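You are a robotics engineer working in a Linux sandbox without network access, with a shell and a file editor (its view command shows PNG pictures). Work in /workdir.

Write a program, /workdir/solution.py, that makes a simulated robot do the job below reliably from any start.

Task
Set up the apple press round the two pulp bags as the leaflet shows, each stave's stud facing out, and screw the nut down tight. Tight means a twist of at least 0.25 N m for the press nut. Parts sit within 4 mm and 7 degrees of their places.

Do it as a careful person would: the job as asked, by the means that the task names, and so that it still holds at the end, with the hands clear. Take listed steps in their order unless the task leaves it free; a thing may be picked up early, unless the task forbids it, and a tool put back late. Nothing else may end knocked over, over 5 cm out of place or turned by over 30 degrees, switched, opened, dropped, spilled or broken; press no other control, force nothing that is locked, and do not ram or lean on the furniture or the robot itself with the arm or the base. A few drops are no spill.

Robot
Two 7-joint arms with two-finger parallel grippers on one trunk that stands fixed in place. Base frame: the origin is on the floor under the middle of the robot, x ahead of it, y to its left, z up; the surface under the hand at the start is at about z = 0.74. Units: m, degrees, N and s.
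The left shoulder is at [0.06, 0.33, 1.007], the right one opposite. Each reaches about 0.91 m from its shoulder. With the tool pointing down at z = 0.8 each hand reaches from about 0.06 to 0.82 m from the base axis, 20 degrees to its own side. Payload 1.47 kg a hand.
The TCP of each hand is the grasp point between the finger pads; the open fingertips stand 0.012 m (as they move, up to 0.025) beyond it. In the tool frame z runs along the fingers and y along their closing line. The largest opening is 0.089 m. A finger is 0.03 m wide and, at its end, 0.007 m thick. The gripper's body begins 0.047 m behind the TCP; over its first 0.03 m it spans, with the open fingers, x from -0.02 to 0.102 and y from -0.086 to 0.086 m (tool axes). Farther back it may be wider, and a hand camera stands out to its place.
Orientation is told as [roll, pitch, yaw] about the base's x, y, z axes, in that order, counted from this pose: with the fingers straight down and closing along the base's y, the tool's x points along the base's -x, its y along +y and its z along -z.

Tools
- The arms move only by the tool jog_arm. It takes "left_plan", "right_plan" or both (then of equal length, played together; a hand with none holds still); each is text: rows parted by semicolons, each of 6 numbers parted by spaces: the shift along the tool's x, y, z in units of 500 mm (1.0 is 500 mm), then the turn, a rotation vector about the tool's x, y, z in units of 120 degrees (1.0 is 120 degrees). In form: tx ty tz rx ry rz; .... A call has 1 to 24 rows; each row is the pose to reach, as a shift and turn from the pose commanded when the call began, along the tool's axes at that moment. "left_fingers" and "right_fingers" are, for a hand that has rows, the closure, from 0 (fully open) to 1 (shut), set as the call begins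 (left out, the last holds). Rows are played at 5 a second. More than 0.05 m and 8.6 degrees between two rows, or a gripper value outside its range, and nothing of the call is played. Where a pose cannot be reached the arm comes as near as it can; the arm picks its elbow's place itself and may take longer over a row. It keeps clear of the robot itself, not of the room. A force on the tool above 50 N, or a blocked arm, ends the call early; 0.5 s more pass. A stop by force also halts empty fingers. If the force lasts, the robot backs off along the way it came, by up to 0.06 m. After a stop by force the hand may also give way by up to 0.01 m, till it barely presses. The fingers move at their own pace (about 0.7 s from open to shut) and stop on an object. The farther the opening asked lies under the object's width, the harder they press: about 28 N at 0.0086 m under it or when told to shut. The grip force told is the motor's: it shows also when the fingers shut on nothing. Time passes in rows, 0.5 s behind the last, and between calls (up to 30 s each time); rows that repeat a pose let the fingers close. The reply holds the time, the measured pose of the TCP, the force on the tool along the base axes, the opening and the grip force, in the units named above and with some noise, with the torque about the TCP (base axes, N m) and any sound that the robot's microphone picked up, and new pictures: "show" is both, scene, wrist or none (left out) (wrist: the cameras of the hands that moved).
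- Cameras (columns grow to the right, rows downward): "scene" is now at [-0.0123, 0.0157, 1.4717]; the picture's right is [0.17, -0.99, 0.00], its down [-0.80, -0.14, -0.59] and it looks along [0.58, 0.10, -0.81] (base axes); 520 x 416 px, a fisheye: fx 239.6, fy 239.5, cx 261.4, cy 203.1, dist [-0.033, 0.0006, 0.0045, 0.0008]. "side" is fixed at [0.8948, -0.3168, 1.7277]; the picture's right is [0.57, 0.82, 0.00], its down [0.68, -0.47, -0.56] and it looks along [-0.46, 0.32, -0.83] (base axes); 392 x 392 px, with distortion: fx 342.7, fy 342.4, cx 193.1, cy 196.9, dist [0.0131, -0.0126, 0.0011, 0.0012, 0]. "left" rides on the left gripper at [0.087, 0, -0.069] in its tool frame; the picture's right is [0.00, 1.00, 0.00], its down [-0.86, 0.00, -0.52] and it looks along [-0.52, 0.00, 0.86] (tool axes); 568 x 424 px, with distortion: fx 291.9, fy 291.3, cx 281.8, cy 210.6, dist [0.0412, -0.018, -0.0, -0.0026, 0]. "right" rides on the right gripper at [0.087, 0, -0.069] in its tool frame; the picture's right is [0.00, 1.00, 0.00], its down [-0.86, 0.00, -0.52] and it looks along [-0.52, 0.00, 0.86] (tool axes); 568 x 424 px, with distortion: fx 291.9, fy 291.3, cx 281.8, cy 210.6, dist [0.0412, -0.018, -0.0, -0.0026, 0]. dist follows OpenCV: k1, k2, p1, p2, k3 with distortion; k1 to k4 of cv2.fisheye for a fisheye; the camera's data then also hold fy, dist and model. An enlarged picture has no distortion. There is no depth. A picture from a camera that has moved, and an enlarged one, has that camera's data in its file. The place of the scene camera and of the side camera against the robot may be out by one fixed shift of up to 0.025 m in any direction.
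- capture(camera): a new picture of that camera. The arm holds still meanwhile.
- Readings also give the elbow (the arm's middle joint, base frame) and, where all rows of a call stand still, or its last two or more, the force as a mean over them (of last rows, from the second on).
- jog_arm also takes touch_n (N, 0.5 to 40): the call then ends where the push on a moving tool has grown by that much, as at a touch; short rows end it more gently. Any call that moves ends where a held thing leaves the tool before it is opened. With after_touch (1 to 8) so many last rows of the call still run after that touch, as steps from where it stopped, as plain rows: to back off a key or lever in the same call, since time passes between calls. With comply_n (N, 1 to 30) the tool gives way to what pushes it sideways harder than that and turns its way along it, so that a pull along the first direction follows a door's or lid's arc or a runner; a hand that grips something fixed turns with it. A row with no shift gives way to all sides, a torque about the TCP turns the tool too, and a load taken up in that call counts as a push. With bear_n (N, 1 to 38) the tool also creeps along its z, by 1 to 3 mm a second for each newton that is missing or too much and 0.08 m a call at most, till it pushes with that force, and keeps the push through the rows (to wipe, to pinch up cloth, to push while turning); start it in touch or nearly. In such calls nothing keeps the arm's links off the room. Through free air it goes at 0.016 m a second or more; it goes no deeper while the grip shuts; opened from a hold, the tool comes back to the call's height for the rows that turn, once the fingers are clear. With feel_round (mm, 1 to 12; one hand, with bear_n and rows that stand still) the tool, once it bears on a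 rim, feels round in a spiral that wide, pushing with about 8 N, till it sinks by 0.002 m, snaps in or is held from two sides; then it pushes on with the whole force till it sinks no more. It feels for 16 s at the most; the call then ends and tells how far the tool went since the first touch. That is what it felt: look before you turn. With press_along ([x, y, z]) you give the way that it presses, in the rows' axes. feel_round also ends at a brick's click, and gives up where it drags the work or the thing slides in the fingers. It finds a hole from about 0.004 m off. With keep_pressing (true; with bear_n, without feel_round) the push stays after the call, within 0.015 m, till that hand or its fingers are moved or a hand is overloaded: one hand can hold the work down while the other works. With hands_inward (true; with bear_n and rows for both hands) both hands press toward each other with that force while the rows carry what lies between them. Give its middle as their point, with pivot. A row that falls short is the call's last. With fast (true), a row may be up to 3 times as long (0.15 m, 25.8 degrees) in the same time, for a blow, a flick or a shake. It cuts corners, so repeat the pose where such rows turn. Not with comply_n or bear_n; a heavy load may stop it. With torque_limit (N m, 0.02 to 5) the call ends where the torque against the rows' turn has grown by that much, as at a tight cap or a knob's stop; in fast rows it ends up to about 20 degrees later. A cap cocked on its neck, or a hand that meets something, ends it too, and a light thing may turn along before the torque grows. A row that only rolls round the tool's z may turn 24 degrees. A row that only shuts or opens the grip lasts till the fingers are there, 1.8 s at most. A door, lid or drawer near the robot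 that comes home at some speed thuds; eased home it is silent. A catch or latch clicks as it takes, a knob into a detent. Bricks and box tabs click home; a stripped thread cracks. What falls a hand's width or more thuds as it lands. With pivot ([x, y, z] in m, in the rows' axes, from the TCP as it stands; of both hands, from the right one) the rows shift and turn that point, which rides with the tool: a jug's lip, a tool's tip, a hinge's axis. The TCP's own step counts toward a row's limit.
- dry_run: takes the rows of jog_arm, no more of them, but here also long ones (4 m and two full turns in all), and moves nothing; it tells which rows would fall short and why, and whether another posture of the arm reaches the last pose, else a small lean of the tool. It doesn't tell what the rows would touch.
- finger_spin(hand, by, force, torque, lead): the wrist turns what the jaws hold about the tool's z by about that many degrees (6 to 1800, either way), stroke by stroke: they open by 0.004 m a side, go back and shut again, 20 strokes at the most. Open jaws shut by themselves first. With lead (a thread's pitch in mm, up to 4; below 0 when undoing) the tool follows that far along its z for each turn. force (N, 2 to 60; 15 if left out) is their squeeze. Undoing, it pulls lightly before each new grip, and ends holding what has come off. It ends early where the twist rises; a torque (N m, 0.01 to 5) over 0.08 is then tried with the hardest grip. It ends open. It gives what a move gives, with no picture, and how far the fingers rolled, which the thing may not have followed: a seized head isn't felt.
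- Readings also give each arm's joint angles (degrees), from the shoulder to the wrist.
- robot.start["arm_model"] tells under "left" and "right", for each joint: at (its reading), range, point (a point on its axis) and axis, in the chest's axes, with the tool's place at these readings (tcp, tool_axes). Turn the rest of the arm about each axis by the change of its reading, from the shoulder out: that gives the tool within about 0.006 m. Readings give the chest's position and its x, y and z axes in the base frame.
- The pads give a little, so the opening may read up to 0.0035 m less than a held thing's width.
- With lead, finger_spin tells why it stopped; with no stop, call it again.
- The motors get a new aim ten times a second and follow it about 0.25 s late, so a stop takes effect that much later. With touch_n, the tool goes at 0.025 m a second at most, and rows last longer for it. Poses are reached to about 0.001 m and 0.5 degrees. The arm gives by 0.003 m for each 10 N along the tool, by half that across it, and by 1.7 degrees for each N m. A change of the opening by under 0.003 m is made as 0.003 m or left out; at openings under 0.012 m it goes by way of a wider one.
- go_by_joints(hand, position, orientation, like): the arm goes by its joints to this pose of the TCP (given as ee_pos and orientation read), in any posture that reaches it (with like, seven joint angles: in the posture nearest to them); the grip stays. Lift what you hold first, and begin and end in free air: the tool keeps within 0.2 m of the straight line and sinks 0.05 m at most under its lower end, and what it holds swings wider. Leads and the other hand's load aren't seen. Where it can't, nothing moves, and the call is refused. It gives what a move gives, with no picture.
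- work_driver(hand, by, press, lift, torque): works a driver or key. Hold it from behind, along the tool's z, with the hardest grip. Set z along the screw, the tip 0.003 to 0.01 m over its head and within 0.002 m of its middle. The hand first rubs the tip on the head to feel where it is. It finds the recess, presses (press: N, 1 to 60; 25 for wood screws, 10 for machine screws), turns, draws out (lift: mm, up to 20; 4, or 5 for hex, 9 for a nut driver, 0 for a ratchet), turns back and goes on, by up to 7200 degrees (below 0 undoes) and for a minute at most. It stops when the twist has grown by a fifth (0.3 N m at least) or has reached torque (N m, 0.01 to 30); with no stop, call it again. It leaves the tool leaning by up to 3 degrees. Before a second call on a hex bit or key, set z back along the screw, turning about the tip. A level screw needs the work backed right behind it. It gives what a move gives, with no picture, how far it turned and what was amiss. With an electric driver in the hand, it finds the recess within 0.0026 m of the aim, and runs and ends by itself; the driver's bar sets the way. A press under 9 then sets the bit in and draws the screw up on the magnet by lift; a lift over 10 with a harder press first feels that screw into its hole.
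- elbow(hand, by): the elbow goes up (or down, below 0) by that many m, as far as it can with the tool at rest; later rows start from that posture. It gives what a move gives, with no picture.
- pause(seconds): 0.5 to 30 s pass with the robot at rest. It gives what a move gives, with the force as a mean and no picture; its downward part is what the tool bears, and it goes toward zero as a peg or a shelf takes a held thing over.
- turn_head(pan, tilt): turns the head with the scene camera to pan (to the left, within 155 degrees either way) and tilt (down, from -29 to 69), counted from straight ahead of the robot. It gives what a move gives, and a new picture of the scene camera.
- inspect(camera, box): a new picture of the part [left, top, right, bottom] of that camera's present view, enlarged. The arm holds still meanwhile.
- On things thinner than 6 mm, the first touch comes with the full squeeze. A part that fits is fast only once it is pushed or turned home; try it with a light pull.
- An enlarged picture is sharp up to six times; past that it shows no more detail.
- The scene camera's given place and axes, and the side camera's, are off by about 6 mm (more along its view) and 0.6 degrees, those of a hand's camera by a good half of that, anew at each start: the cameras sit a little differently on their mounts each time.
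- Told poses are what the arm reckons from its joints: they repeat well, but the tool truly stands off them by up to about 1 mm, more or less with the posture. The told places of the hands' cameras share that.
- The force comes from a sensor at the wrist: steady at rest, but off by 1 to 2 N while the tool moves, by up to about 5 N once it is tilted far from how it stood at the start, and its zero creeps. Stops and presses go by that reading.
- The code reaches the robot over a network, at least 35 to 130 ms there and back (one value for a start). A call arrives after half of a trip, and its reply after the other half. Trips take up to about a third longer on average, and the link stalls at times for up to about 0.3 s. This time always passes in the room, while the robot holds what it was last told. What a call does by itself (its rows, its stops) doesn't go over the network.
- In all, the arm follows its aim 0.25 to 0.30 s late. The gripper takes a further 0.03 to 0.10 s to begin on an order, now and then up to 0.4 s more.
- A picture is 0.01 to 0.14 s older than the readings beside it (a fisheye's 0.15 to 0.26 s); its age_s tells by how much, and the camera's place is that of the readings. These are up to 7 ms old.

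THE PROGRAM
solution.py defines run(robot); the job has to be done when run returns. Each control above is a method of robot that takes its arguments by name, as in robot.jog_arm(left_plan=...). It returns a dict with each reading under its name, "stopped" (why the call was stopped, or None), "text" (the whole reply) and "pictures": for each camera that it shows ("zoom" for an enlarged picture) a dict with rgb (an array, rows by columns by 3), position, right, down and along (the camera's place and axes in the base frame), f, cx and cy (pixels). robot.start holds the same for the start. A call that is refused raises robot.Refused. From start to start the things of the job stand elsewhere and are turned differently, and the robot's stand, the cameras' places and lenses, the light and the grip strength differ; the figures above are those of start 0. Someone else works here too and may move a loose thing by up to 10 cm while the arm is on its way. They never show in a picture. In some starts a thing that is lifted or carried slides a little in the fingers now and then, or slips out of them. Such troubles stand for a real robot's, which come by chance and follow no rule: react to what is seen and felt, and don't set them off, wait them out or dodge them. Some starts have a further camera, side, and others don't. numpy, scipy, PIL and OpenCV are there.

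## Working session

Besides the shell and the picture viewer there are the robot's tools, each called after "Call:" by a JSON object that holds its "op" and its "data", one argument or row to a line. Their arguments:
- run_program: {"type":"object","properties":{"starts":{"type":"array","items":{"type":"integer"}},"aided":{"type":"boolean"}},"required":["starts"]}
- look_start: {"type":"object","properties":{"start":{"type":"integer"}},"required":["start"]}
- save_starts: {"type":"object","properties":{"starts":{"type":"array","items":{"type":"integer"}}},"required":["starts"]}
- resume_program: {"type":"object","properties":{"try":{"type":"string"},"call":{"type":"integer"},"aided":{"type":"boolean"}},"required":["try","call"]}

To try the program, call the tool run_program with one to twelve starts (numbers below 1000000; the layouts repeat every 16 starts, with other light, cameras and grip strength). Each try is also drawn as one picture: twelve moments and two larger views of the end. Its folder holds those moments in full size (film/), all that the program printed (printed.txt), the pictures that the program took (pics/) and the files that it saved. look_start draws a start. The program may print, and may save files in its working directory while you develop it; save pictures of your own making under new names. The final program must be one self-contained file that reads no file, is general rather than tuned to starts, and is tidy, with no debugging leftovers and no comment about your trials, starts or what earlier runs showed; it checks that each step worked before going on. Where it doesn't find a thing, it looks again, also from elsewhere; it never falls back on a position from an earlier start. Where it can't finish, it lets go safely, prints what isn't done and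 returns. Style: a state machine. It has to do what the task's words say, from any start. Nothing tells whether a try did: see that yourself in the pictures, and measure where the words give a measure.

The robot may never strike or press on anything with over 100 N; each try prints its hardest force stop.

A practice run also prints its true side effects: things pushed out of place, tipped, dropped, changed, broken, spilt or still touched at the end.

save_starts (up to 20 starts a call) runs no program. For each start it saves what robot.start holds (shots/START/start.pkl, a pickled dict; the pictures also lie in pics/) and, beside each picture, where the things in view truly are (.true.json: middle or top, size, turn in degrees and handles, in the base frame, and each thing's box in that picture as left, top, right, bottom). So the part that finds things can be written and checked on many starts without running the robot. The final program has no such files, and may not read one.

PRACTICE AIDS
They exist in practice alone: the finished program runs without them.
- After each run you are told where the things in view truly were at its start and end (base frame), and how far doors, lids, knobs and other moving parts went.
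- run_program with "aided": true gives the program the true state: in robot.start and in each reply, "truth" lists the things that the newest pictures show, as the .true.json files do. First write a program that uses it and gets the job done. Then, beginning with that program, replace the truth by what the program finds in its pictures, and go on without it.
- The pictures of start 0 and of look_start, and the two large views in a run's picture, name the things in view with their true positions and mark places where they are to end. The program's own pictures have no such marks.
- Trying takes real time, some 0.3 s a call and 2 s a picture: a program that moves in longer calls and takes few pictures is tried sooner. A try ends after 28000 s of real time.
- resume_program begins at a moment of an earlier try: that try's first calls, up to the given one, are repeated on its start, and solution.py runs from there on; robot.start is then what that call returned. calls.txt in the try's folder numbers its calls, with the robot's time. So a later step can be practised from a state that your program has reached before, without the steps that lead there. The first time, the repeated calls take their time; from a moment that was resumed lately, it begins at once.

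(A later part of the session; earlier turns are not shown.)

```bash
cd /workdir; wc -l src/*; cat src/a_geometry.py src/b_models.py
```

```text
  209 src/a_geometry.py
  129 src/b_models.py
  215 src/c_views.py
  134 src/d_search.py
  121 src/e_kinds.py
  136 src/f_bench.py
  328 src/g_arms.py
 1272 total
"""Sets up the apple press: bags, ten staves, hoop, half plates, bridge, washer and nut.

Parts are found by colour in the hand cameras' pictures and measured by fitting the edges of their
models. Lying staves are passed from hand to hand to stand them up. Lengths are in metres, angles
in degrees unless named otherwise, and poses are 4 x 4 matrices in the base frame.
"""
import contextlib
import enum
import functools
import itertools

import cv2
import numpy as np
from scipy import ndimage
from scipy.spatial import ConvexHull
from scipy.spatial.transform import Rotation
from scipy.stats import qmc

MM = 0.001
X, Y, Z = np.eye(3)
TABLE = 0.74


# ---------------------------------------------------------------- poses

def turn(axis, degrees):
    """Pose that turns about an axis through the origin."""
    return pose(Rotation.from_rotvec(np.radians(degrees) * np.asarray(axis, float)).as_matrix())


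def pose(axes=np.eye(3), origin=(0, 0, 0)):
    T = np.eye(4)
    T[:3, :3], T[:3, 3] = axes, origin
    return T


def shift(*by):
    return pose(origin=np.ravel(by))


def frame(origin, y, z):
    """Pose with the given z axis and a y axis as near to y as can be."""
    z = unit(z)
    x = unit(np.cross(y, z))
    return pose(np.column_stack([x, np.cross(z, x), z]), origin)


def twist(x):
    """Pose from a shift and a rotation vector in radians."""
    return pose(Rotation.from_rotvec(x[3:]).as_matrix(), x[:3])


def untwist(T):
    return np.concatenate([T[:3, 3], Rotation.from_matrix(T[:3, :3]).as_rotvec()])


def inverse(T):
    return pose(T[:3, :3].T, -T[:3, :3].T @ T[:3, 3])


def place(T, points):
    return np.asarray(points) @ T[:3, :3].T + T[:3, 3]


def unit(v):
    v = np.asarray(v, float)
    return v / np.maximum(np.linalg.norm(v, axis=-1, keepdims=True), 1e-12)


def apart(A, B):
    """Distance and angle between two poses."""
    x = untwist(inverse(A) @ B)
    return np.linalg.norm(x[:3]), np.degrees(np.linalg.norm(x[3:]))


def heading(T):
    return np.degrees(np.arctan2(T[1, 0], T[0, 0]))


def raised(T, by):
    return shift(0, 0, by) @ T


def on_table(x, y, yaw, height=0.0):
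    return shift(x, y, TABLE + height) @ turn(Z, yaw)


# ---------------------------------------------------------------- shapes (given in millimetres)

def rectangle(x0, x1, y0, y1):
    return np.array([(x0, y0), (x1, y0), (x1, y1), (x0, y1)], float)


def circle(radius, corners=32, first=0.0):
    a = np.radians(first + np.arange(corners) * 360 / corners)
    return radius * np.column_stack([np.cos(a), np.sin(a)])


def level(outline, z):
    return np.column_stack([outline, np.full(len(outline), z)])


def prism(outline, z0, z1):
    return np.vstack([level(outline, z0), level(outline, z1)])


def box(x0, x1, y0, y1, z0, z1):
    return prism(rectangle(x0, x1, y0, y1), z0, z1)


def ring(inner, outer, z0, z1, pieces):
    """A ring as convex pieces."""
    a, b = circle(inner, pieces), circle(outer, pieces)
    return [prism(np.array([a[k - 1], b[k - 1], b[k], a[k]]), z0, z1) for k in range(pieces)]


def spaced(a, b, step):
    """Points evenly spread inside a line."""
    n = max(1, round(np.linalg.norm(b - a) / step))
    return a + (np.arange(n)[:, None] + 0.5) / n * (b - a)


def hull_edges(corners):
    """The edges of a convex solid: both ends, and the normals of the two faces that meet."""
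    hull = ConvexHull(corners)
    for i, (triangle, beside) in enumerate(zip(hull.simplices, hull.neighbors)):
        for k, j in enumerate(beside):
            n, m = hull.equations[i, :3], hull.equations[j, :3]
            if i < j and n @ m < 0.9999:
                yield corners[triangle[k - 1]], corners[triangle[k - 2]], n, m


def rim_edges(outline, z, hole=False):
    """The edges round a level top face, or round a hole in it."""
    corners = level(outline, z)
    for a, b in zip(corners, np.roll(corners, -1, 0)):
        yield a, b, Z, unit(np.cross(b - a, Z)) * (-1 if hole else 1)


class Solids:
    """A union of convex solids, held as their faces' planes."""

    def __init__(self, pieces):
        self.pieces = [np.asarray(p) * MM for p in pieces]
        self.corners = np.vstack(self.pieces)
        self.low, self.high = self.corners.min(0), self.corners.max(0)
        self.middle = (self.low + self.high) / 2
        self.radius = np.linalg.norm(self.corners - self.middle, axis=1).max()
        planes = [np.unique(ConvexHull(p).equations.round(6) + 0.0, axis=0) for p in self.pieces]
        self.planes = np.vstack(planes)
        self.first = np.cumsum([0] + [len(p) for p in planes[:-1]])

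    def distance(self, points):
        """How far points lie outside, at the least; below zero inside."""
        d = points @ self.planes[:, :3].T + self.planes[:, 3]
        return np.maximum.reduceat(d, self.first, axis=-1).min(-1)

    def hides(self, eye, points, shrink=0.4 * MM):
        """Which points the solids hide from the eye."""
        at_eye = self.planes[:, :3] @ eye + self.planes[:, 3] + shrink
        rate = (points - eye) @ self.planes[:, :3].T
        t = -at_eye / np.where(abs(rate) < 1e-12, 1e-12, rate)
        enter = np.maximum.reduceat(np.where(rate <= -1e-12, t, 0), self.first, axis=1)
        leave = np.minimum.reduceat(np.where(rate > -1e-12, t, 1), self.first, axis=1)
        return (np.maximum(enter, 0) < np.minimum(leave, 1)).any(1)

    def skin(self):
        """Points on the solids' edges and corners."""
        lines = [spaced(a, b, 5 * MM) for p in self.pieces for a, b, _, _ in hull_edges(p)]
        return np.vstack([self.corners] + lines)

    def scatter(self, count, beyond=0.0):
        """Points spread evenly through the solids' bounding box."""
        return qmc.Halton(3, scramble=False).random(count) * (self.high - self.low + 2 * beyond) + self.low - beyond

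    def core(self):
        """Some points inside the solids."""
        points = self.scatter(5000)
        return points[self.distance(points) < -0.5 * MM][:48]

    def nearest(self, points, within):
        """The least distance of any of the points, where it is under `within`."""
        near = ((points > self.low - within) & (points < self.high + within)).all(1)
        return min(within, self.distance(points[near]).min()) if near.any() else within


class Shape(Solids):
    """A part's solids, with points along the edges that a picture can show."""

    def __init__(self, pieces, edges, step=4.0):
        super().__init__(pieces)
        rows = [(p * MM, unit(b - a), n, m) for a, b, n, m in edges for p in spaced(a, b, step)]
        self.points, self.tangents, self.normals, self.others = map(np.array, zip(*rows))
        self.sharp = (self.normals * self.others).sum(1) < 0.5


def gap(solids, T, others, within):
    """The room between solids at the pose T and other (solids, pose) pairs, up to `within`."""
    middle, back = place(T, solids.middle), inverse(T)
    for other, U in others:
        if np.linalg.norm(place(U, other.middle) - middle) < solids.radius + other.radius + within:
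            across = back @ U
            corners = place(across, other.corners)
            if (corners.max(0) > solids.low - within).all() and (corners.min(0) < solids.high + within).all():
                within = solids.nearest(place(across, other.skin), within)
                within = other.nearest(place(inverse(across), solids.skin), within)
    return within


def turned(points, degrees):
    """Points turned about the z axis."""
    n = points.shape[1]
    return points @ turn(Z, degrees)[:n, :n].T


def segment(flat, depth, half_chord, corners=11):
    """Outline of the piece of a disc that lies beyond x = flat."""
    radius = (half_chord ** 2 + depth ** 2) / (2 * depth)
    a = np.linspace(-1, 1, corners) * np.arcsin(half_chord / radius)
    return radius * np.column_stack([np.cos(a), np.sin(a)]) + [flat + depth - radius, 0]


def rounded(x, y, radius):
    """Outline of a rectangle with round corners."""
    quarter = circle(radius, 12)[:4] + [x - radius, y - radius]
    return np.vstack([quarter, quarter[::-1] * [-1, 1], -quarter, quarter[::-1] * [1, -1]])


def joined(*lists):
    return [item for items in lists for item in items]


def plain(*pieces, also=(), step=4.0):
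    """A shape that shows all the edges of its pieces."""
    return Shape(pieces, joined(*map(hull_edges, pieces), also), step)


# The press stands on the table with its spout towards -x. The other parts have z up as they are
# to sit on it, and the spindle as their z axis; a stave has its stud towards x and z.
SOCKET_ANGLES = 18 + 36 * np.arange(10)
SOCKET_RADIUS, SOCKET_MOUTH, PRESS_FLOOR, SPINDLE_TOP = 62 * MM, 52 * MM, 36 * MM, 208 * MM
STAVE_HALF, STUD = 56 * MM, np.array([8, 0, 26]) * MM


def press_shape():
    corner = 1 / np.cos(np.radians(18))
    edges = joined(
        *[rim_edges(turned(rectangle(56.7, 67.4, -15.3, 15.3), a), 52, hole=True) for a in SOCKET_ANGLES],
        rim_edges(circle(71.2 * corner, 10), 52), rim_edges(circle(53.3 * corner, 10), 52, hole=True),
        rim_edges(circle(102.3, 48), 54), rim_edges(circle(98.1, 48), 54, hole=True),
        list(rim_edges(rectangle(-48, 48, -6, 6), 44))[::2], rim_edges(circle(4.1, 12), 208))
    spindle = np.vstack([prism(circle(7, 12), 30, 203), level(circle(4.1, 12), 208)])
    feet = [prism(circle(12, 6) + spot, 0, 30) for spot in rectangle(-57, 57, -57, 57)]
    return Shape([spindle, prism(circle(102, 24), 29, 36), box(-127, -100, -15, 15, 30, 47), *feet,
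                  *ring(99, 102.3, 36, 54, 24), *ring(53.3 * corner, 71.2 * corner, 36, 52, 10)], edges)


def stave_shape():
    board = np.vstack([box(-5, 5, -15, 15, -53, 53), box(-3.5, 3.5, -13.5, 13.5, -56, 56)])
    stud = prism(circle(3.5, 8), 5, 11)[:, [2, 0, 1]] + [0, 0, 26]
    return Shape([board, stud], hull_edges(board), 3), Solids([board])


def hoop_shape():
    ears = [box(-9, 9, 73, 100, 3, 13), box(-9, 9, -100, -73, 3, 13)]
    edges = joined(rim_edges(circle(73.6, 48), 16), rim_edges(circle(69.8, 48), 16, hole=True),
                   [(a, b, -n, -m) for a, b, n, m in rim_edges(circle(73.6, 48), 0, hole=True)],
                   [(a, b, -n, -m) for a, b, n, m in rim_edges(circle(69.8, 48), 0)], *map(hull_edges, ears))
    return Shape(ring(69.8, 73.6, 0, 16, 24) + ears, edges)


def tray_shape():
    outer, inner = rounded(83, 70, 16), rounded(79, 66, 12)
    wall = [prism(np.array([inner[k - 1], outer[k - 1], outer[k], inner[k]]), 0, 13.5) for k in range(16)]
    return Shape([prism(outer, 0, 4), *wall], rim_edges(rounded(81, 68, 16), 13.5))


PRESS, (STAVE, BOARD), HOOP, TRAY = press_shape(), stave_shape(), hoop_shape(), tray_shape()
SPOUT = plain(box(-126, -112, -12, 12, 32, 44))
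BAG = plain(np.vstack([prism(segment(11, 37, 46.5), 0, 80), level(segment(11, 39, 49.5), 40)]))
PLATE = plain(prism(segment(9, 45, 53.2), 0, 12), box(19, 41, -34, 34, 12, 42), step=3)
BRIDGE = plain(box(-20, 20, -50, 50, 0, 24), also=rim_edges(circle(8, 16), 24, hole=True), step=3)
WASHER = plain(prism(circle(18, 32), 0, 10), also=rim_edges(circle(7.6, 16), 10, hole=True))
NUT = plain(prism(circle(15, 24), 0, 20.5), box(-5, 5, 13, 29, 5, 25), box(-5, 5, -29, -13, 5, 25),
            also=rim_edges(circle(7.4, 16), 20.5, hole=True), step=3)
RACK = plain(box(-14, 14, -125, 125, 8, 28), box(-24, 24, -125, 125, 0, 8), also=joined(
    *[rim_edges(rectangle(-5.5, 5.5, y - 19, y + 19), 28, hole=True) for y in range(-96, 97, 48)]))
LEAFLET = Shape([np.vstack([box(0, 190, -210, 210, 0, 12), box(140, 160, -210, 210, 275, 285)])],
                hull_edges(box(0, 190, -210, 210, 0, 6)))


# ---------------------------------------------------------------- the gripper, in the tool frame

FULL_OPENING = 88.9 * MM


def fingertip(opening):
    """How far the fingertips stand beyond the TCP; the fingers swing on links."""
    return np.sqrt((55 * MM) ** 2 - (opening / 2 - 9 * MM) ** 2) - 30 * MM


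def finger_pieces(millimetres):
    y, tip = millimetres / 2, fingertip(millimetres * MM) / MM
    bend = [np.interp(millimetres, (0, 17, 41, 89), at) for at in ((54, 62, 71, 87), (-39, -41, -46, -66))]
    links = np.array([(y + 14, tip - 40), bend, (50, bend[1] - 20), (12, -50), (y + 2, tip - 39)])
    one = [box(-15, 15, y, y + 6.7, tip - 39, tip), box(-9, 9, y + 6, y + 14, tip - 45, tip - 9),
           prism(links, -9, 9)[:, [2, 0, 1]]]
    return one + [piece * [1, -1, 1] for piece in one]


@functools.cache
def fingers(millimetres):
    return Solids(finger_pieces(millimetres))


@functools.cache
def gripper(millimetres):
    body = np.vstack([box(-20, 24, -52, 52, -60, -47), box(-37, 37, -45, 45, -150, -140)])
    camera = np.vstack([box(75, 110, -13, 13, -100, -65), box(30, 40, -6, 6, -128, -115)])
    return Solids(finger_pieces(millimetres) + [body, camera, box(-55, -25, -17, 17, -120, -80),
                                                prism(circle(52, 8), -290, -150)])


def whole_mm(length):
    return int(round(length / MM))


def fingertip_shape():
    """The open fingertips' outline as the hand's own camera sees it."""
    ends = [((-15.1, 44.9, -22), (-15.1, 44.9, 7)), ((-11, 44.9, 11), (11, 44.9, 11)),
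            ((15.3, 47.4, 10.2), (15.3, 51.1, 10.2)), ((15.3, 52.15, -2), (15.3, 52.15, 7.2))]
    edges = [(*np.multiply(pair, [1, side, 1]), X, Z) for pair in ends for side in (1, -1)]
    return Shape(finger_pieces(89), edges, 2.5)


FINGERTIPS = fingertip_shape()
```

```bash
cd /workdir; cat src/c_views.py src/d_search.py
```

```text
# ---------------------------------------------------------------- pictures and edge fitting

class Camera:
    """A hand camera: where it sits on the tool, and how it shows colours."""

    def __init__(self, picture, tool):
        axes = np.column_stack([picture['right'], picture['down'], picture['along']])
        self.mount = inverse(tool) @ pose(Rotation.from_matrix(axes).as_matrix(), picture['position'])
        self.f, self.centre = picture['f'], np.array([picture['cx'], picture['cy']])
        self.size = np.array(picture['rgb'].shape[1::-1])
        self.table_tone = None

    def aimed(self, eye, target, yaw, above=6):
        """Tool pose that shows the target a little above the picture's middle, turned by yaw."""
        along = unit(np.subtract(target, eye))
        return frame(eye, np.cross(along, turn(Z, yaw)[:3, 1]), along) @ turn(X, -above) @ inverse(self.mount)

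    def window(self, tool, target, radius):
        """The part of the picture that holds a ball round the target."""
        x = place(inverse(tool @ self.mount), target)
        half = np.clip(radius / x[2] * self.f / self.size[1], 1 / 12, 1 / 2) * self.size
        middle = np.clip(x[:2] / x[2] * self.f + self.centre, half, self.size - half)
        return np.concatenate([middle - half, middle + half]).round().astype(int).tolist()


class View:
    """One picture without distortion, with the state of the hand that took it."""

    def __init__(self, picture, camera, tool, opening):
        self.camera, self.tool, self.opening = camera, tool, opening
        self.f, self.centre = picture['f'], np.array([picture['cx'], picture['cy']])
        self.rgb = picture['rgb']
        self.size = np.array(self.rgb.shape[1::-1])
        self.lens = np.array([[self.f, 0, self.centre[0]], [0, self.f, self.centre[1]], [0, 0, 1]])
        if 'dist' in picture:
            given = self.lens.copy()
            given[1, 1] = picture['fy']
            maps = cv2.initUndistortRectifyMap(given, np.asarray(picture['dist']), None, self.lens,
                                               self.size.tolist(), cv2.CV_32FC1)
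            self.rgb = cv2.remap(self.rgb, *maps, cv2.INTER_CUBIC, borderMode=cv2.BORDER_REPLICATE)

    def smooth(self):
        return cv2.GaussianBlur(self.rgb.astype(np.float32), (0, 0), 0.6)

    @property
    def pose(self):
        return self.tool @ self.camera.mount

    def project(self, points):
        """Pixels and depths of points in the base frame."""
        q = place(inverse(self.pose), points)
        return q[..., :2] / np.maximum(q[..., 2:], 1e-3) * self.f + self.centre, q[..., 2]

    def frames(self, points, border):
        pixels, depth = self.project(points)
        return (depth > 0.02) & (pixels > border).all(-1) & (pixels < self.size - 1 - border).all(-1)

    def shows(self, points, border=3, blockers=()):
        """Which points are in the picture, and not behind the own fingers or a blocker."""
        seen, eye = self.frames(points, border), self.pose[:3, 3]
        for solids, T in [(fingers(whole_mm(self.opening)), self.tool), *blockers]:
            rays, to_middle = unit(points - eye), place(T, solids.middle) - eye
            near = seen & (np.linalg.norm(np.cross(rays, to_middle), axis=-1) < solids.radius)
            if near.any():
                seen[near] = ~solids.hides(place(inverse(T), eye), place(inverse(T), points[near]))
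        return seen


def sample(image, pixels):
    pixels = pixels.astype(np.float32)
    return cv2.remap(image, pixels[..., 0], pixels[..., 1], cv2.INTER_LINEAR,
                     borderMode=cv2.BORDER_REPLICATE)


def find_edges(view, pixels, along, reach):
    """For each pixel, the offset across `along` to the best edge within reach, and its contrast."""
    step = max(0.5, reach / 10)
    offsets = step * np.arange(-np.ceil(reach / step) - 2, np.ceil(reach / step) + 3)
    across = along[:, ::-1] * [-1, 1]
    line = pixels[:, None] + offsets[:, None] * across[:, None]
    colour = sum(sample(view.smooth, line + s * along[:, None]) for s in (-1.5, 0, 1.5)) / 3
    change = colour[:, 2:] - colour[:, :-2]
    grey = change.mean(2, keepdims=True)
    slope = np.sqrt(grey[..., 0] ** 2 + 3 * ((change - grey) ** 2).sum(2))
    slope /= colour.mean((1, 2))[:, None] + 25
    before, peak, after = slope[:, :-2], slope[:, 1:-1], slope[:, 2:]
    offsets = offsets[2:-2]
    merit = np.sqrt(peak) * (peak >= before) * (peak > after) * np.exp(-0.8 * (offsets / reach) ** 2)
    i, k = np.arange(len(pixels)), merit.argmax(1)
    bend = np.minimum(before[i, k] - 2 * peak[i, k] + after[i, k], -1e-9)
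    offset = offsets[k] + step * np.clip((before[i, k] - after[i, k]) / (2 * bend), -0.5, 0.5)
    return offset, peak[i, k] * (merit[i, k] > 0)


def visible_edges(shape, T, view, blockers):
    """Which of the shape's edge points a view should show."""
    eye = place(inverse(T), view.pose[:3, 3])
    sight = unit(eye - shape.points)
    one, other = (sight * shape.normals).sum(1), (sight * shape.others).sum(1)
    seen = (np.maximum(one, other) > 0.12) & (shape.sharp | (np.minimum(one, other) < 0))
    seen &= abs((sight * shape.tangents).sum(1)) < 0.93
    if seen.any():
        seen[seen] = ~shape.hides(eye, shape.points[seen])
        seen[seen] = view.shows(place(T, shape.points[seen]), 5, blockers)
    return seen


class Match:
    """How the edges in one view lie against a shape's edges, as weighted linear equations.

    `rows @ x = gaps` asks for the twist x of the shape, in its own frame, that closes the gaps.
    """

    def __init__(self, shape, T, view, reach, seen):
        points, tangents = shape.points[seen], shape.tangents[seen]
        pixels, depth = view.project(place(T, points))
        along = unit(view.project(place(T, points + 0.1 * MM * tangents))[0] - pixels)
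        pixel = np.median(depth) / view.f
        reach = max(reach, 1.5 * pixel)
        offset, contrast = find_edges(view, pixels, along, reach / pixel)
        across = along[:, ::-1] * [-1, 1]
        slant = (across * (pixels - view.centre)).sum(1) / view.f
        normal = np.column_stack([across, -slant]) @ (inverse(T) @ view.pose)[:3, :3].T
        self.rows = np.hstack([normal, np.cross(points, normal)])
        self.gaps = offset * depth / view.f
        clear = np.clip((contrast - 0.02) / 0.06, 0, 1)
        self.scale = max(0.5 * pixel, 0.3 * reach)
        self.trust = clear / (1.5 * pixel + 0.4 * MM) ** 2
        self.agreement = clear * np.exp(-0.5 * (self.gaps / (0.6 * pixel + 0.3 * MM)) ** 2)


def solve_matches(matches, maps, spread, towards):
    """Robust least squares for unknowns x with a prior; `maps` give each match's twist from x."""
    rows = np.vstack([m.rows @ A for m, A in zip(matches, maps)])
    gaps, trust = (np.concatenate([getattr(m, k) for m in matches]) for k in ('gaps', 'trust'))
    scale = np.concatenate([np.full(len(m.gaps), m.scale) for m in matches])
    prior, x = spread ** -2.0, np.zeros(len(spread))
    for widen in (2.0, 1.4, 1.0, 1.0):
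        weight = trust / (1 + ((rows @ x - gaps) / (widen * scale)) ** 2) ** 2
        information = rows.T @ (rows * weight[:, None]) + np.diag(prior)
        x = np.linalg.solve(information, rows.T @ (weight * gaps) + prior * towards)
    return x, np.sqrt(np.diag(np.linalg.inv(information)))


def spread(x, y, z, about_x, about_y, about_z):
    """How far a pose may be out along and about its own axes (millimetres, degrees)."""
    return np.concatenate([np.array([x, y, z]) * MM, np.radians([about_x, about_y, about_z])]) + 1e-6


class Fit:
    """A shape's pose fitted to the edges in some views.

    `quality` is the share of the edges due to be seen that were found, `worst` that share in the worst
    view, and `doubt` what is left of the spread. Each view may be shifted a little, as the arm that carries it stands off.
    """

    def __init__(self, shape, guess, views, allowed, reaches=(4, 2.5, 1.5, 1), blockers=(), play=0.5):
        self.pose, self.quality, self.worst, self.count, self.doubt = guess, 0.0, 0.0, 0, allowed
        slips = np.zeros((len(views), 3))
        for k, reach in enumerate([*reaches, reaches[-1]]):
            if k in (0, len(reaches) - 1):
                seen = [visible_edges(shape, self.pose, view, blockers) for view in views]
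            used = [i for i in range(len(views)) if seen[i].sum() > 3]
            if not used:
                return
            matches = [Match(shape, self.pose @ shift(slips[i]), views[i], reach * MM, seen[i]) for i in used]
            maps = np.tile(np.eye(6, 6 + slips.size), (len(used), 1, 1))
            for A, i in zip(maps, used):
                A[:3, 6 + 3 * i:9 + 3 * i] = np.eye(3)
            spreads = np.concatenate([allowed, np.full(slips.size, play * MM)])
            towards = np.concatenate([untwist(inverse(self.pose) @ guess), -slips.ravel()])
            x, doubt = solve_matches(matches, maps, spreads, towards)
            self.pose, self.doubt = self.pose @ twist(x[:6]), doubt[:6]
            slips += x[6:].reshape(-1, 3)
        agreement = np.concatenate([m.agreement for m in matches])
        self.quality, self.count = agreement.mean(), len(agreement)
        self.worst = min(m.agreement.mean() for m in matches if len(m.agreement) >= self.count / len(matches) / 2)


def adjoint(T):
    """Matrix that takes a twist in the frame T to the frame that T is given in."""
    A = np.kron(np.eye(2), T[:3, :3])
    A[:3, 3:] = np.cross(T[:3, 3], T[:3, :3].T).T
    return A


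def calibrate(press, views):
    """Fits the cameras' mounts and the press's pose together, by the press and the open fingers."""
    cameras = list(dict.fromkeys(view.camera for view in views))
    first_slip = 6 + 6 * len(cameras)
    spreads = np.concatenate([spread(10, 10, 0.3, 0.02, 0.02, 5),
                              np.tile(spread(4, 4, 4, 0.4, 0.4, 0.4), len(cameras)),
                              np.tile(spread(0.5, 0.5, 0.5, 0.05, 0.05, 0.05), len(views))])
    state, guess, told = np.zeros(len(spreads)), press, [camera.mount for camera in cameras]
    for step, reach in enumerate((8, 7, 6, 5, 4, 3, 2.5, 2, 1.5, 1, 1)):
        matches, maps = [], []
        for i, view in enumerate(views):
            mount, slip = 6 + 6 * cameras.index(view.camera), first_slip + 6 * i
            shown = press @ twist(state[slip:slip + 6])
            for shape, T, moves in ((PRESS, shown, (0, slip)), (FINGERTIPS, view.tool, ())):
                seen = visible_edges(shape, T, view, ()) if moves else view.frames(place(T, shape.points), 5)
                if seen.sum() > 3 and (step > 2 or not moves):
                    matches.append(Match(shape, T, view, reach * MM, seen))
                    maps.append(np.zeros((6, len(state))))
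                    maps[-1][:, mount:mount + 6] = -adjoint(inverse(T) @ view.pose)
                    for column in moves:
                        maps[-1][:, column:column + 6] = np.eye(6)
        state += solve_matches(matches, maps, spreads, -state)[0]
        press = guess @ twist(state[:6])
        for k, camera in enumerate(cameras):
            camera.mount = told[k] @ twist(state[6 + 6 * k:12 + 6 * k])
    return press, np.concatenate([m.agreement for m in matches]).mean()


# ---------------------------------------------------------------- finding things by their colours

WOOD, PALE, RED, WHITE, GREY = np.eye(5, dtype=np.float32)
CELL = 4 * MM


def tones(rgb):
    """Redness, yellowness and lightness on a log scale."""
    red, green, blue = np.moveaxis(np.log(np.maximum(rgb, 0) + 6), -1, 0)
    return np.stack([red - green, green - blue, (red + green + blue) / 3], -1)


def table_tone(views):
    """The commonest colour on the bench as these views show it."""
    spots = np.mgrid[0.3:0.7:0.01, -0.55:0.55:0.01, TABLE:TABLE + 0.5].reshape(3, -1).T
    found = np.vstack([tones(sample(v.smooth, v.project(spots[v.shows(spots)])[0][None])[0]) for v in views])
    tone = np.median(found, 0)
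    for within in (0.12, 0.08):
        tone = np.median(found[np.linalg.norm((found - tone)[:, :2], axis=1) < within], 0)
    return tone.astype(np.float32)


def silhouette(view, solids, T, grow):
    mask = np.zeros(view.size[::-1], np.uint8)
    for piece in solids.pieces:
        corners, depth = view.project(place(T, piece))
        if (depth > 0.01).any():
            cv2.fillConvexPoly(mask, cv2.convexHull(corners[depth > 0.01].round().astype(np.int32)), 1)
    return cv2.dilate(mask, np.ones((2 * grow + 1,) * 2)) > 0


@functools.lru_cache(20)
def colours(view):
    """How much each pixel looks like each colour; grey counts in thin lines only."""
    def ramp(x, start, end):
        return np.clip((x - start) / (end - start), 0, 1)
    red, yellow, light = np.moveaxis(tones(view.smooth) - view.camera.table_tone, -1, 0)
    wood = ramp(yellow, 0.06, 0.16) * ramp(red - 0.45 * yellow, -0.16, -0.09) * ramp(red - yellow, 0.2, 0.05)
    pale = ramp(light, 0.15, 0.45) * ramp(red, 0.0, -0.07) * ramp(yellow, -0.12, -0.04)
    white = ramp(light, 0.1, 0.35) * ramp(yellow, -0.02, -0.09)
    grey = ramp(red + yellow, -0.08, -0.22) * ramp(light, 0.2, 0.0)
    grey = cv2.morphologyEx(grey, cv2.MORPH_TOPHAT, np.ones((int(view.f / 12),) * 2))
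    return np.dstack([wood, pale, ramp(red - yellow, 0.15, 0.4), white, grey])


def unexplained(view, colour, known):
    """A colour's share in each pixel and that pixel's weight, leaving out the fingers and known parts."""
    maps, weight = colours(view), 1 - silhouette(view, fingers(whole_mm(view.opening)), view.tool, 4).astype(np.float32)
    for part in known:
        mask = silhouette(view, *part.body, 1)
        weight[mask] *= np.clip(1 - maps[mask] @ (part.kind.colour > 0), 0, 1)
    return np.dstack([maps @ colour * weight, weight])


def coverage(shape, T, colour, views, blockers):
    """The share of a shape that has its colour, just inside its edges."""
    points = place(T, shape.points - 2 * MM * unit(shape.normals + shape.others))
    pixels = [view.project(points[view.shows(points, 3, blockers)])[0].round().astype(int) for view in views]
    found = np.concatenate([colours(view)[at[:, 1], at[:, 0]] @ colour for view, at in zip(views, pixels)])
    return found.sum() / (len(found) + 1)


class Rest:
    """A way for a shape to lie over the origin, the turns to try it in, and the heights that tell it best."""

    def __init__(self, shape, span, step, tipped=np.eye(4), height=0.0, above=0.0):
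        middle, lowest = place(tipped, shape.middle), place(tipped, shape.corners)[:, 2].min()
        self.shape, self.pose = shape, shift(-middle[0], -middle[1], height - lowest) @ tipped
        self.yaws, self.above = np.arange(0, span, step), above

    def probes(self):
        """Some points inside the shape, and some a little outside that it seldom covers from above."""
        points = self.shape.scatter(20000, 8 * MM)
        points = points[place(self.pose, points)[:, 2] > self.above]
        distance = self.shape.distance(points)
        inside, outside = points[distance < -0.5 * MM], points[(distance > 3 * MM) & (distance < 8 * MM)][:600]
        eyes = place(inverse(self.pose), level(circle(0.25, 8, 22), 0.45))
        covered = np.mean([self.shape.hides(eye, 2 * outside - eye) for eye in eyes], 0)
        return place(self.pose, inside[:48]), place(self.pose, outside[covered < 0.55][:64])


class Space:
    """A grid over a part of the bench that tells in what share of the views each cell has a colour."""

    def __init__(self, views, low, high, colour, known):
        self.low = np.array([*low, TABLE])
        self.size = np.ceil(np.subtract(high, low) / CELL).astype(int)
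        self.maps = [(view, unexplained(view, colour, known)) for view in views]
        self.layers = {}

    def layer(self, k):
        if k not in self.layers:
            grid = np.array([[0, CELL, self.low[0]], [CELL, 0, self.low[1]], [0, 0, TABLE + k * CELL], [0, 0, 1]])
            total = sum(cv2.warpPerspective(maps, view.lens @ inverse(view.pose)[:3] @ grid, self.size[::-1].tolist(),
                                            flags=cv2.INTER_LINEAR | cv2.WARP_INVERSE_MAP) for view, maps in self.maps)
            self.layers[k] = total[..., 0] / (total[..., 1] + 0.5)
        return self.layers[k]

    def likeness(self, inside, outside):
        """For each place on the bench, how full of the colour the inside probes are and how free the others."""
        edge = int(abs(np.vstack([inside, outside])).max() / CELL) + 2
        shares = np.zeros((2, *self.size + 2 * edge), np.float32)
        for share, points in zip(shares, (inside, outside)):
            for i, j, k in np.round(points / CELL).astype(int):
                share[edge - i:, edge - j:][:self.size[0], :self.size[1]] += self.layer(k)
            share /= len(points)
        return (shares[0] ** 2 * (1 - shares[1]))[edge:-edge, edge:-edge]

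    def guesses(self, rests):
        """The likeliest places for a shape in turn, each as a list of poses with the best first."""
        stances = [turn(Z, yaw) @ rest.pose for rest in rests for yaw in rest.yaws]
        maps = np.array([self.likeness(*(turned(points, yaw) for points in rest.probes))
                         for rest in rests for yaw in rest.yaws])
        best = maps.max(0)
        peaks = np.argwhere((best == ndimage.maximum_filter(best, 5)) & (best > 0.05))
        for peak in sorted(peaks, key=lambda peak: -best[tuple(peak)]):
            corner = np.maximum(peak - 2, 0)
            near = maps[:, corner[0]:peak[0] + 3, corner[1]:peak[1] + 3]
            poses = []
            for k in np.argsort(-near.max((1, 2)))[:12]:
                cell = corner + np.unravel_index(near[k].argmax(), near[k].shape)
                poses.append(shift(self.low + [*cell * CELL, 0]) @ stances[k])
            yield poses


def best_views(views, point, count):
    """The views that show a point largest and nearest to their middle."""
    def merit(view):
        x = place(inverse(view.pose), point)
        return view.f * x[2] / (x @ x)
    return sorted((view for view in views if view.shows(point[None])[0]), key=merit, reverse=True)[:count]
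```

```bash
cd /workdir; cat src/e_kinds.py src/f_bench.py
```

```text
# ---------------------------------------------------------------- the kinds of things

class Grasp:
    """A way to hold a part, from where the fingertips' middle goes (millimetres, in the part's frame).

    The fingers may stop short of that by up to `short`; `cost` tells how much other grasps are preferred.
    """

    def __init__(self, tip, closing, way, width, short, cost):
        self.width, self.short, self.cost = width * MM, short * MM, cost
        self.pose = frame(np.multiply(tip, MM), closing, way) @ shift(0, 0, -fingertip(self.width))


def grasps(tip, closing, way, width, lean=0, short=0, cost=0.0):
    """A grasp that leans about its closing line, with the hand either way round."""
    way = turn(closing, lean)[:3, :3] @ way
    return [Grasp(tip, side * closing, way, width, short, cost + abs(lean) / 60) for side in (1, -1)]


def stave_grasps():
    """By the top end's faces, as a stave is set in, and by the edges or faces wherever else."""
    setting = joined(*[grasps((0, -np.sign(lean) * aside, 56 - depth), X, -Z, 10, lean, cost=(18 - depth) / 20)
                       for lean in (21, -21, 28, -28, 36, -36) for depth, aside in ((18, 5), (14, 4), (11, 3))])
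    flat = joined(*[grasps((face * (6.5 - abs(lean) / 5), 0, z), Y, face * X, 30, lean, 6, abs(z + 4) / 25)
                    for face in (1, -1) for z in (-4, 4, -12, 12, -22, 22, -34, 34, -46, 46)
                    for lean in (0, 14, -14, 28, -28)])
    on_edge = joined(*[grasps((0, edge * 8, z), X, edge * Y, 10, lean, 6, 0.3)
                       for edge in (1, -1) for z in (-4, -22, -40) for lean in (0, 25, -25)])
    steep = joined(*[grasps((0, 0, z), Y, face * X, 30, lean, 0, 0.2 + abs(z + 8) / 25)
                     for face in (1, -1) for z in (-8, -24, -40, 30) for lean in (45, -45, 65, -65)])
    return setting, flat + on_edge + steep


def bag_grasps():
    return joined(*[grasps((30, side * aside, 56), X, -Z, 38, -side * lean, cost=(aside - 24) / 10)
                    for side in (1, -1) for aside in (24, 26) for lean in (10, 22)])


def hoop_grasps():
    return joined(*[grasps((0, side * 91, 1.5 + abs(lean) / 4), X, -Z, 18, lean, 2)
                    for side in (1, -1) for lean in (0, 15, -15)])


def plate_grasps():
    across = [grasps((30, side * aside, z), X, -Z, 22, -side * lean, cost=(z - 20) / 20)
              for side in (1, -1) for aside in (24, 28) for lean in (15, 25) for z in (22, 28, 33)]
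    along = [grasps((x, 0, z), Y, -Z, 68, lean, cost=(z - 20) / 20)
             for x in (22, 26, 30) for lean in (0, 12, 24) for z in (20, 26, 32)]
    return joined(*across, *along)


def bridge_grasps():
    return joined(*[grasps((0, y, 7 + abs(lean) / 5), X, -Z, 40, lean, 6, abs(y) / 30)
                    for y in (0, 20, -20, 36, -36) for lean in (0, 20, -20)])


def washer_grasps():
    return joined(*[grasps((0, 0, 1.3), turn(Z, a)[:3, 0], -Z, 36, short=2) for a in range(0, 180, 20)])


def nut_grasps():
    return grasps((0, 0, 4), X, -Z, 30, short=6) + grasps((0, 0, 6), Y, -Z, 58, short=4, cost=1.0)


def turns(step, span=360):
    return [turn(Z, a) for a in range(0, span, step)]


class Kind:
    """What all parts of one kind have in common.

    `rests` are the ways they may lie, `sure` is the quality of a fit that leaves no doubt, and
    `lookalikes` are small changes of pose that a fit may have missed. `seats` lists their places on the
    press, each in all its turns, to be entered straight down from `entry` above.
    """

    def __init__(self, name, shape, count, colour, rests, sure=0.6, lookalikes=(), seats=(), entry=0,
                 setting=(), other=(), slack=(4.5, 3, 2)):
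        self.name, self.shape, self.count, self.colour, self.rests = name, shape, count, colour, rests
        self.sure, self.lookalikes, self.seats, self.entry = sure, lookalikes, seats, entry * MM
        self.setting, self.grasps, self.slack = setting, [*setting, *other], np.multiply(slack, MM)


def seats_at(height, *groups):
    return [[raised(T, height * MM) for T in group] for group in groups]


STAVE_RESTS = [Rest(BOARD, 180, 7.5, turn(Y, 90), height * MM) for height in (3, 16)] + [
    Rest(BOARD, 360, 7.5 if slope < 40 else 15, turn(Y, 90 - slope), 2 * MM) for slope in (10, 20, 32, 48, 70)] + [
    Rest(BOARD, 180, 15), Rest(BOARD, 180, 7.5, turn(X, 90))]
STAVE_TWINS = [np.eye(4), turn(X, 180), turn(Y, 180), turn(Z, 180)]
HALVES = [turn(Z, 90)], [turn(Z, -90)]

BASES = Kind('press base', PRESS, 1, RED, [Rest(PRESS, 36, 9, above=30 * MM)], lookalikes=turns(6, 36))
LEAFLETS = Kind('leaflet', LEAFLET, 1, WHITE, [Rest(LEAFLET, 360, 5)], 0.3)
RACKS = Kind('rack', RACK, 2, PALE + 0.6 * WOOD, [Rest(RACK, 180, 4, above=20 * MM)],
             lookalikes=[shift(0, y * MM, 0) for y in (-48, -20, -10, 10, 20, 48)])
TRAYS = Kind('tray', TRAY, 1, WHITE, [Rest(TRAY, 180, 6, above=6 * MM)], 0.5,
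             [turn(Z, 90)] + [shift(*by * MM, 0) for by in circle(10, 6)])
BAGS = Kind('bag', BAG, 2, PALE + 0.8 * WOOD, [Rest(BAG, 360, 8, height=2 * MM, above=68 * MM)], 0.5,
            [shift(x * MM, 0, 0) @ T for x in (-8, 8) for T in turns(360)] + [shift(0.058, 0, 0) @ turn(Z, 180)],
            seats_at(36, *HALVES), 22, bag_grasps(), slack=(6, 4))
STAVES = Kind('stave', STAVE, 10, WOOD, STAVE_RESTS, 0.62,
              [shift(0, 0, z * MM) for z in (-18, -9, 9, 18)] + [shift(x * MM, 0, 0) for x in (-9, 9)]
              + [turn(Z, a) for a in (-25, 25, 90)],
              seats_at(92, *[[turn(Z, a) @ shift(SOCKET_RADIUS, 0, 0)] for a in SOCKET_ANGLES]), 24, *stave_grasps())
HOOPS = Kind('hoop', HOOP, 1, GREY, [Rest(HOOP, 180, 6)], 0.55, turns(10, 180), seats_at(121.5, turns(180)), 35,
             hoop_grasps())
PLATES = Kind('half plate', PLATE, 2, WOOD, [Rest(PLATE, 360, 10)], 0.6, [shift(0.06, 0, 0) @ turn(Z, 180)],
              seats_at(116, *HALVES), 40, plate_grasps())
BRIDGES = Kind('bridge', BRIDGE, 1, PALE + 0.5 * WOOD, [Rest(BRIDGE, 180, 7.5)], 0.6, (),
               seats_at(158, turns(180)), 58, bridge_grasps())
WASHERS = Kind('washer', WASHER, 1, WHITE, [Rest(WASHER, 1, 1)], 0.55, (), seats_at(182, turns(30)), 34, washer_grasps())
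NUTS = Kind('nut', NUT, 1, RED, [Rest(NUT, 180, 12)], 0.55, turns(30, 180), seats_at(203, turns(30)), 14, nut_grasps())
KINDS = BASES, LEAFLETS, RACKS, BAGS, TRAYS, BRIDGES, HOOPS, WASHERS, NUTS, PLATES, STAVES

# The leaflet's steps: a kind of part, and the seats to fill with it.
STEPS = [(BAGS, (0, 1)), (STAVES, range(5)), (STAVES, range(5, 10)), (HOOPS, (0,)), (PLATES, (0, 1)),
         (BRIDGES, (0,)), (WASHERS, (0,)), (NUTS, (0,))]


# ---------------------------------------------------------------- what is known of the bench

STUD_CONTRAST = 0.12


class Part:
    """A thing on the bench, in a hand or in its seat."""

    def __init__(self, kind, T):
        self.kind, self.shape, self.pose = kind, kind.shape, T
        self.seat, self.stud_seen = None, False

    @property
    def middle(self):
        return place(self.pose, self.shape.middle)

    @property
    def body(self):
        return self.shape, self.pose


def overlaps(shape, T, others):
    """Whether a good bit of the shape would lie inside other things."""
    core = place(T, shape.core)
    return sum((other.distance(place(inverse(U), core)) < 0).sum() for other, U in others) > 0.1 * len(core)


def stud_mark(T, view, blockers):
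    """How much the spot for a stave's stud differs from the face round it; None if it is out of sight."""
    sight = unit(place(inverse(T), view.pose[:3, 3]) - STUD)
    face = np.vstack([[(5, y, z) for y in (-10, 0, 10) for z in (8, 44)], [(5, y, 26) for y in (-12, 12)]]) * MM
    stud = STUD + np.vstack([level(circle(2.5, 8), x)[:, [2, 0, 1]] for x in (-2, 0.5, 3)]) * MM
    if sight[0] < 0.4 or not view.shows(place(T, stud), 3, blockers).all():
        return None
    face = face[view.shows(place(T, face), 3, blockers)]
    if len(face) < 4:
        return None
    round_it, on_it = (tones(sample(view.smooth, view.project(place(T, p))[0][None])[0]) for p in (face, stud))
    return np.linalg.norm((on_it[:, None] - round_it) * [2, 2, 1], axis=2).min(1).mean()


def find_stud(stave, views, blockers):
    """Turns a stave's pose so that its stud is where the views show it, or else where it is likeliest."""
    twins = [stave.pose @ twin for twin in STAVE_TWINS]
    marks = [[mark for view in views if (mark := stud_mark(T, view, blockers)) is not None] for T in twins]
    marks = np.array([np.median(found) if found else np.nan for found in marks])
    strongest, second = np.sort(np.nan_to_num(marks))[:-3:-1]
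    if strongest > max(STUD_CONTRAST, 2 * second):
        stave.pose, stave.stud_seen = twins[np.nanargmax(marks)], True
    elif not stave.stud_seen:
        odds = [4 * T[2, 2] - T[2, 0] - 9 * (mark < STUD_CONTRAST) for T, mark in zip(twins, marks)]
        stave.pose = twins[np.argmax(odds)]
    return marks  # DEV


class Bench:
    """The parts found so far."""

    def __init__(self):
        self.parts = []

    @property
    def press(self):
        return next(iter(self.of(BASES)), None)

    def of(self, kind):
        return [part for part in self.parts if part.kind is kind]

    def loose(self, kind):
        return [part for part in self.of(kind) if part.seat is None]

    def missing(self, kind):
        return kind.count - len(self.of(kind))

    def bodies(self, *spare):
        return [part.body for part in self.parts if part not in spare]

    def move_press(self, T):
        """Takes a new pose for the press, and for all that sits on it."""
        change = T @ inverse(self.press.pose)
        for part in self.parts:
            if part.seat is not None or part.kind is BASES:
                part.pose = change @ part.pose

    def fit(self, kind, guesses, views, spare=(), blockers=()):
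        """The best fit of a resting part from any of the guesses, tried against its lookalikes."""
        views = best_views(views, place(guesses[0], kind.shape.middle), 6) or views
        allowed = spread(8, 6, 6, 6, 10, 12) if kind is STAVES else spread(6, 6, 1, 0.3, 0.3, 8)
        blockers = self.bodies(*spare) + list(blockers)

        def best(poses):
            fits = [Fit(kind.shape, T, views, allowed, (6, 4, 2.5, 1.5), blockers) for T in poses]
            for fit in fits:
                fit.quality *= fit.count / (fit.count + 8)
                fit.merit = fit.quality + coverage(kind.shape, fit.pose, kind.colour, views, blockers)
            return max(fits, key=lambda fit: fit.merit)
        fit = best(guesses)
        if fit.quality > 0.6 * kind.sure and kind.lookalikes:
            fit = best([fit.pose] + [fit.pose @ change for change in kind.lookalikes])
        return fit

    def search(self, kind, views, low, high, effort):
        """Adds what the views show of the missing parts of a kind. More effort tries more, and asks less."""
        guesses = Space(views, low, high, kind.colour, self.parts).guesses(kind.rests)
        fits = []
        for poses in itertools.islice(guesses, 2 * self.missing(kind) + 1 + 6 * effort):
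            taken = [(kind.shape, fit.pose) for fit in fits if fit.quality > kind.sure + 0.1]
            if not overlaps(kind.shape, poses[0], taken):
                fits.append(self.fit(kind, poses[:3 + 4 * effort], views))
        for fit in sorted(fits, key=lambda fit: -fit.merit):
            good = fit.quality > kind.sure - 0.04 * effort and fit.merit - fit.quality > 0.4
            if good and self.missing(kind) and not overlaps(kind.shape, fit.pose, self.bodies()):
                self.parts.append(Part(kind, fit.pose))
                self.parts[-1].fit = fit  # DEV
                if kind is STAVES:
                    find_stud(self.parts[-1], views, self.bodies(self.parts[-1]))

    def find_press(self, views):
        """Looks for the press base anew; its sockets leave ten turns open, and its spout tells which."""
        guesses = Space(views, (0.25, -0.45), (0.85, 0.45), RED, ()).guesses(BASES.rests)
        fits = [self.fit(BASES, poses[:4], views, self.parts) for poses in itertools.islice(guesses, 3)]
        fit = max(fits, key=lambda fit: fit.merit, default=None)
        if fit and fit.quality > 0.3 and fit.merit > 1:
            return max((fit.pose @ T for T in turns(36)), key=lambda T: coverage(SPOUT, T, RED, views, ()))
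        return None

    def survey(self, views):
        """Finds all that is not on the press anew."""
        self.parts = [part for part in self.parts if part.kind is BASES or part.seat is not None]
        middle = self.press.pose[:2, 3]
        for effort in range(3):
            for kind in KINDS:
                if self.missing(kind):
                    self.search(kind, views, middle - [0.34, 0.7], middle + [0.4, 0.7], effort)
```

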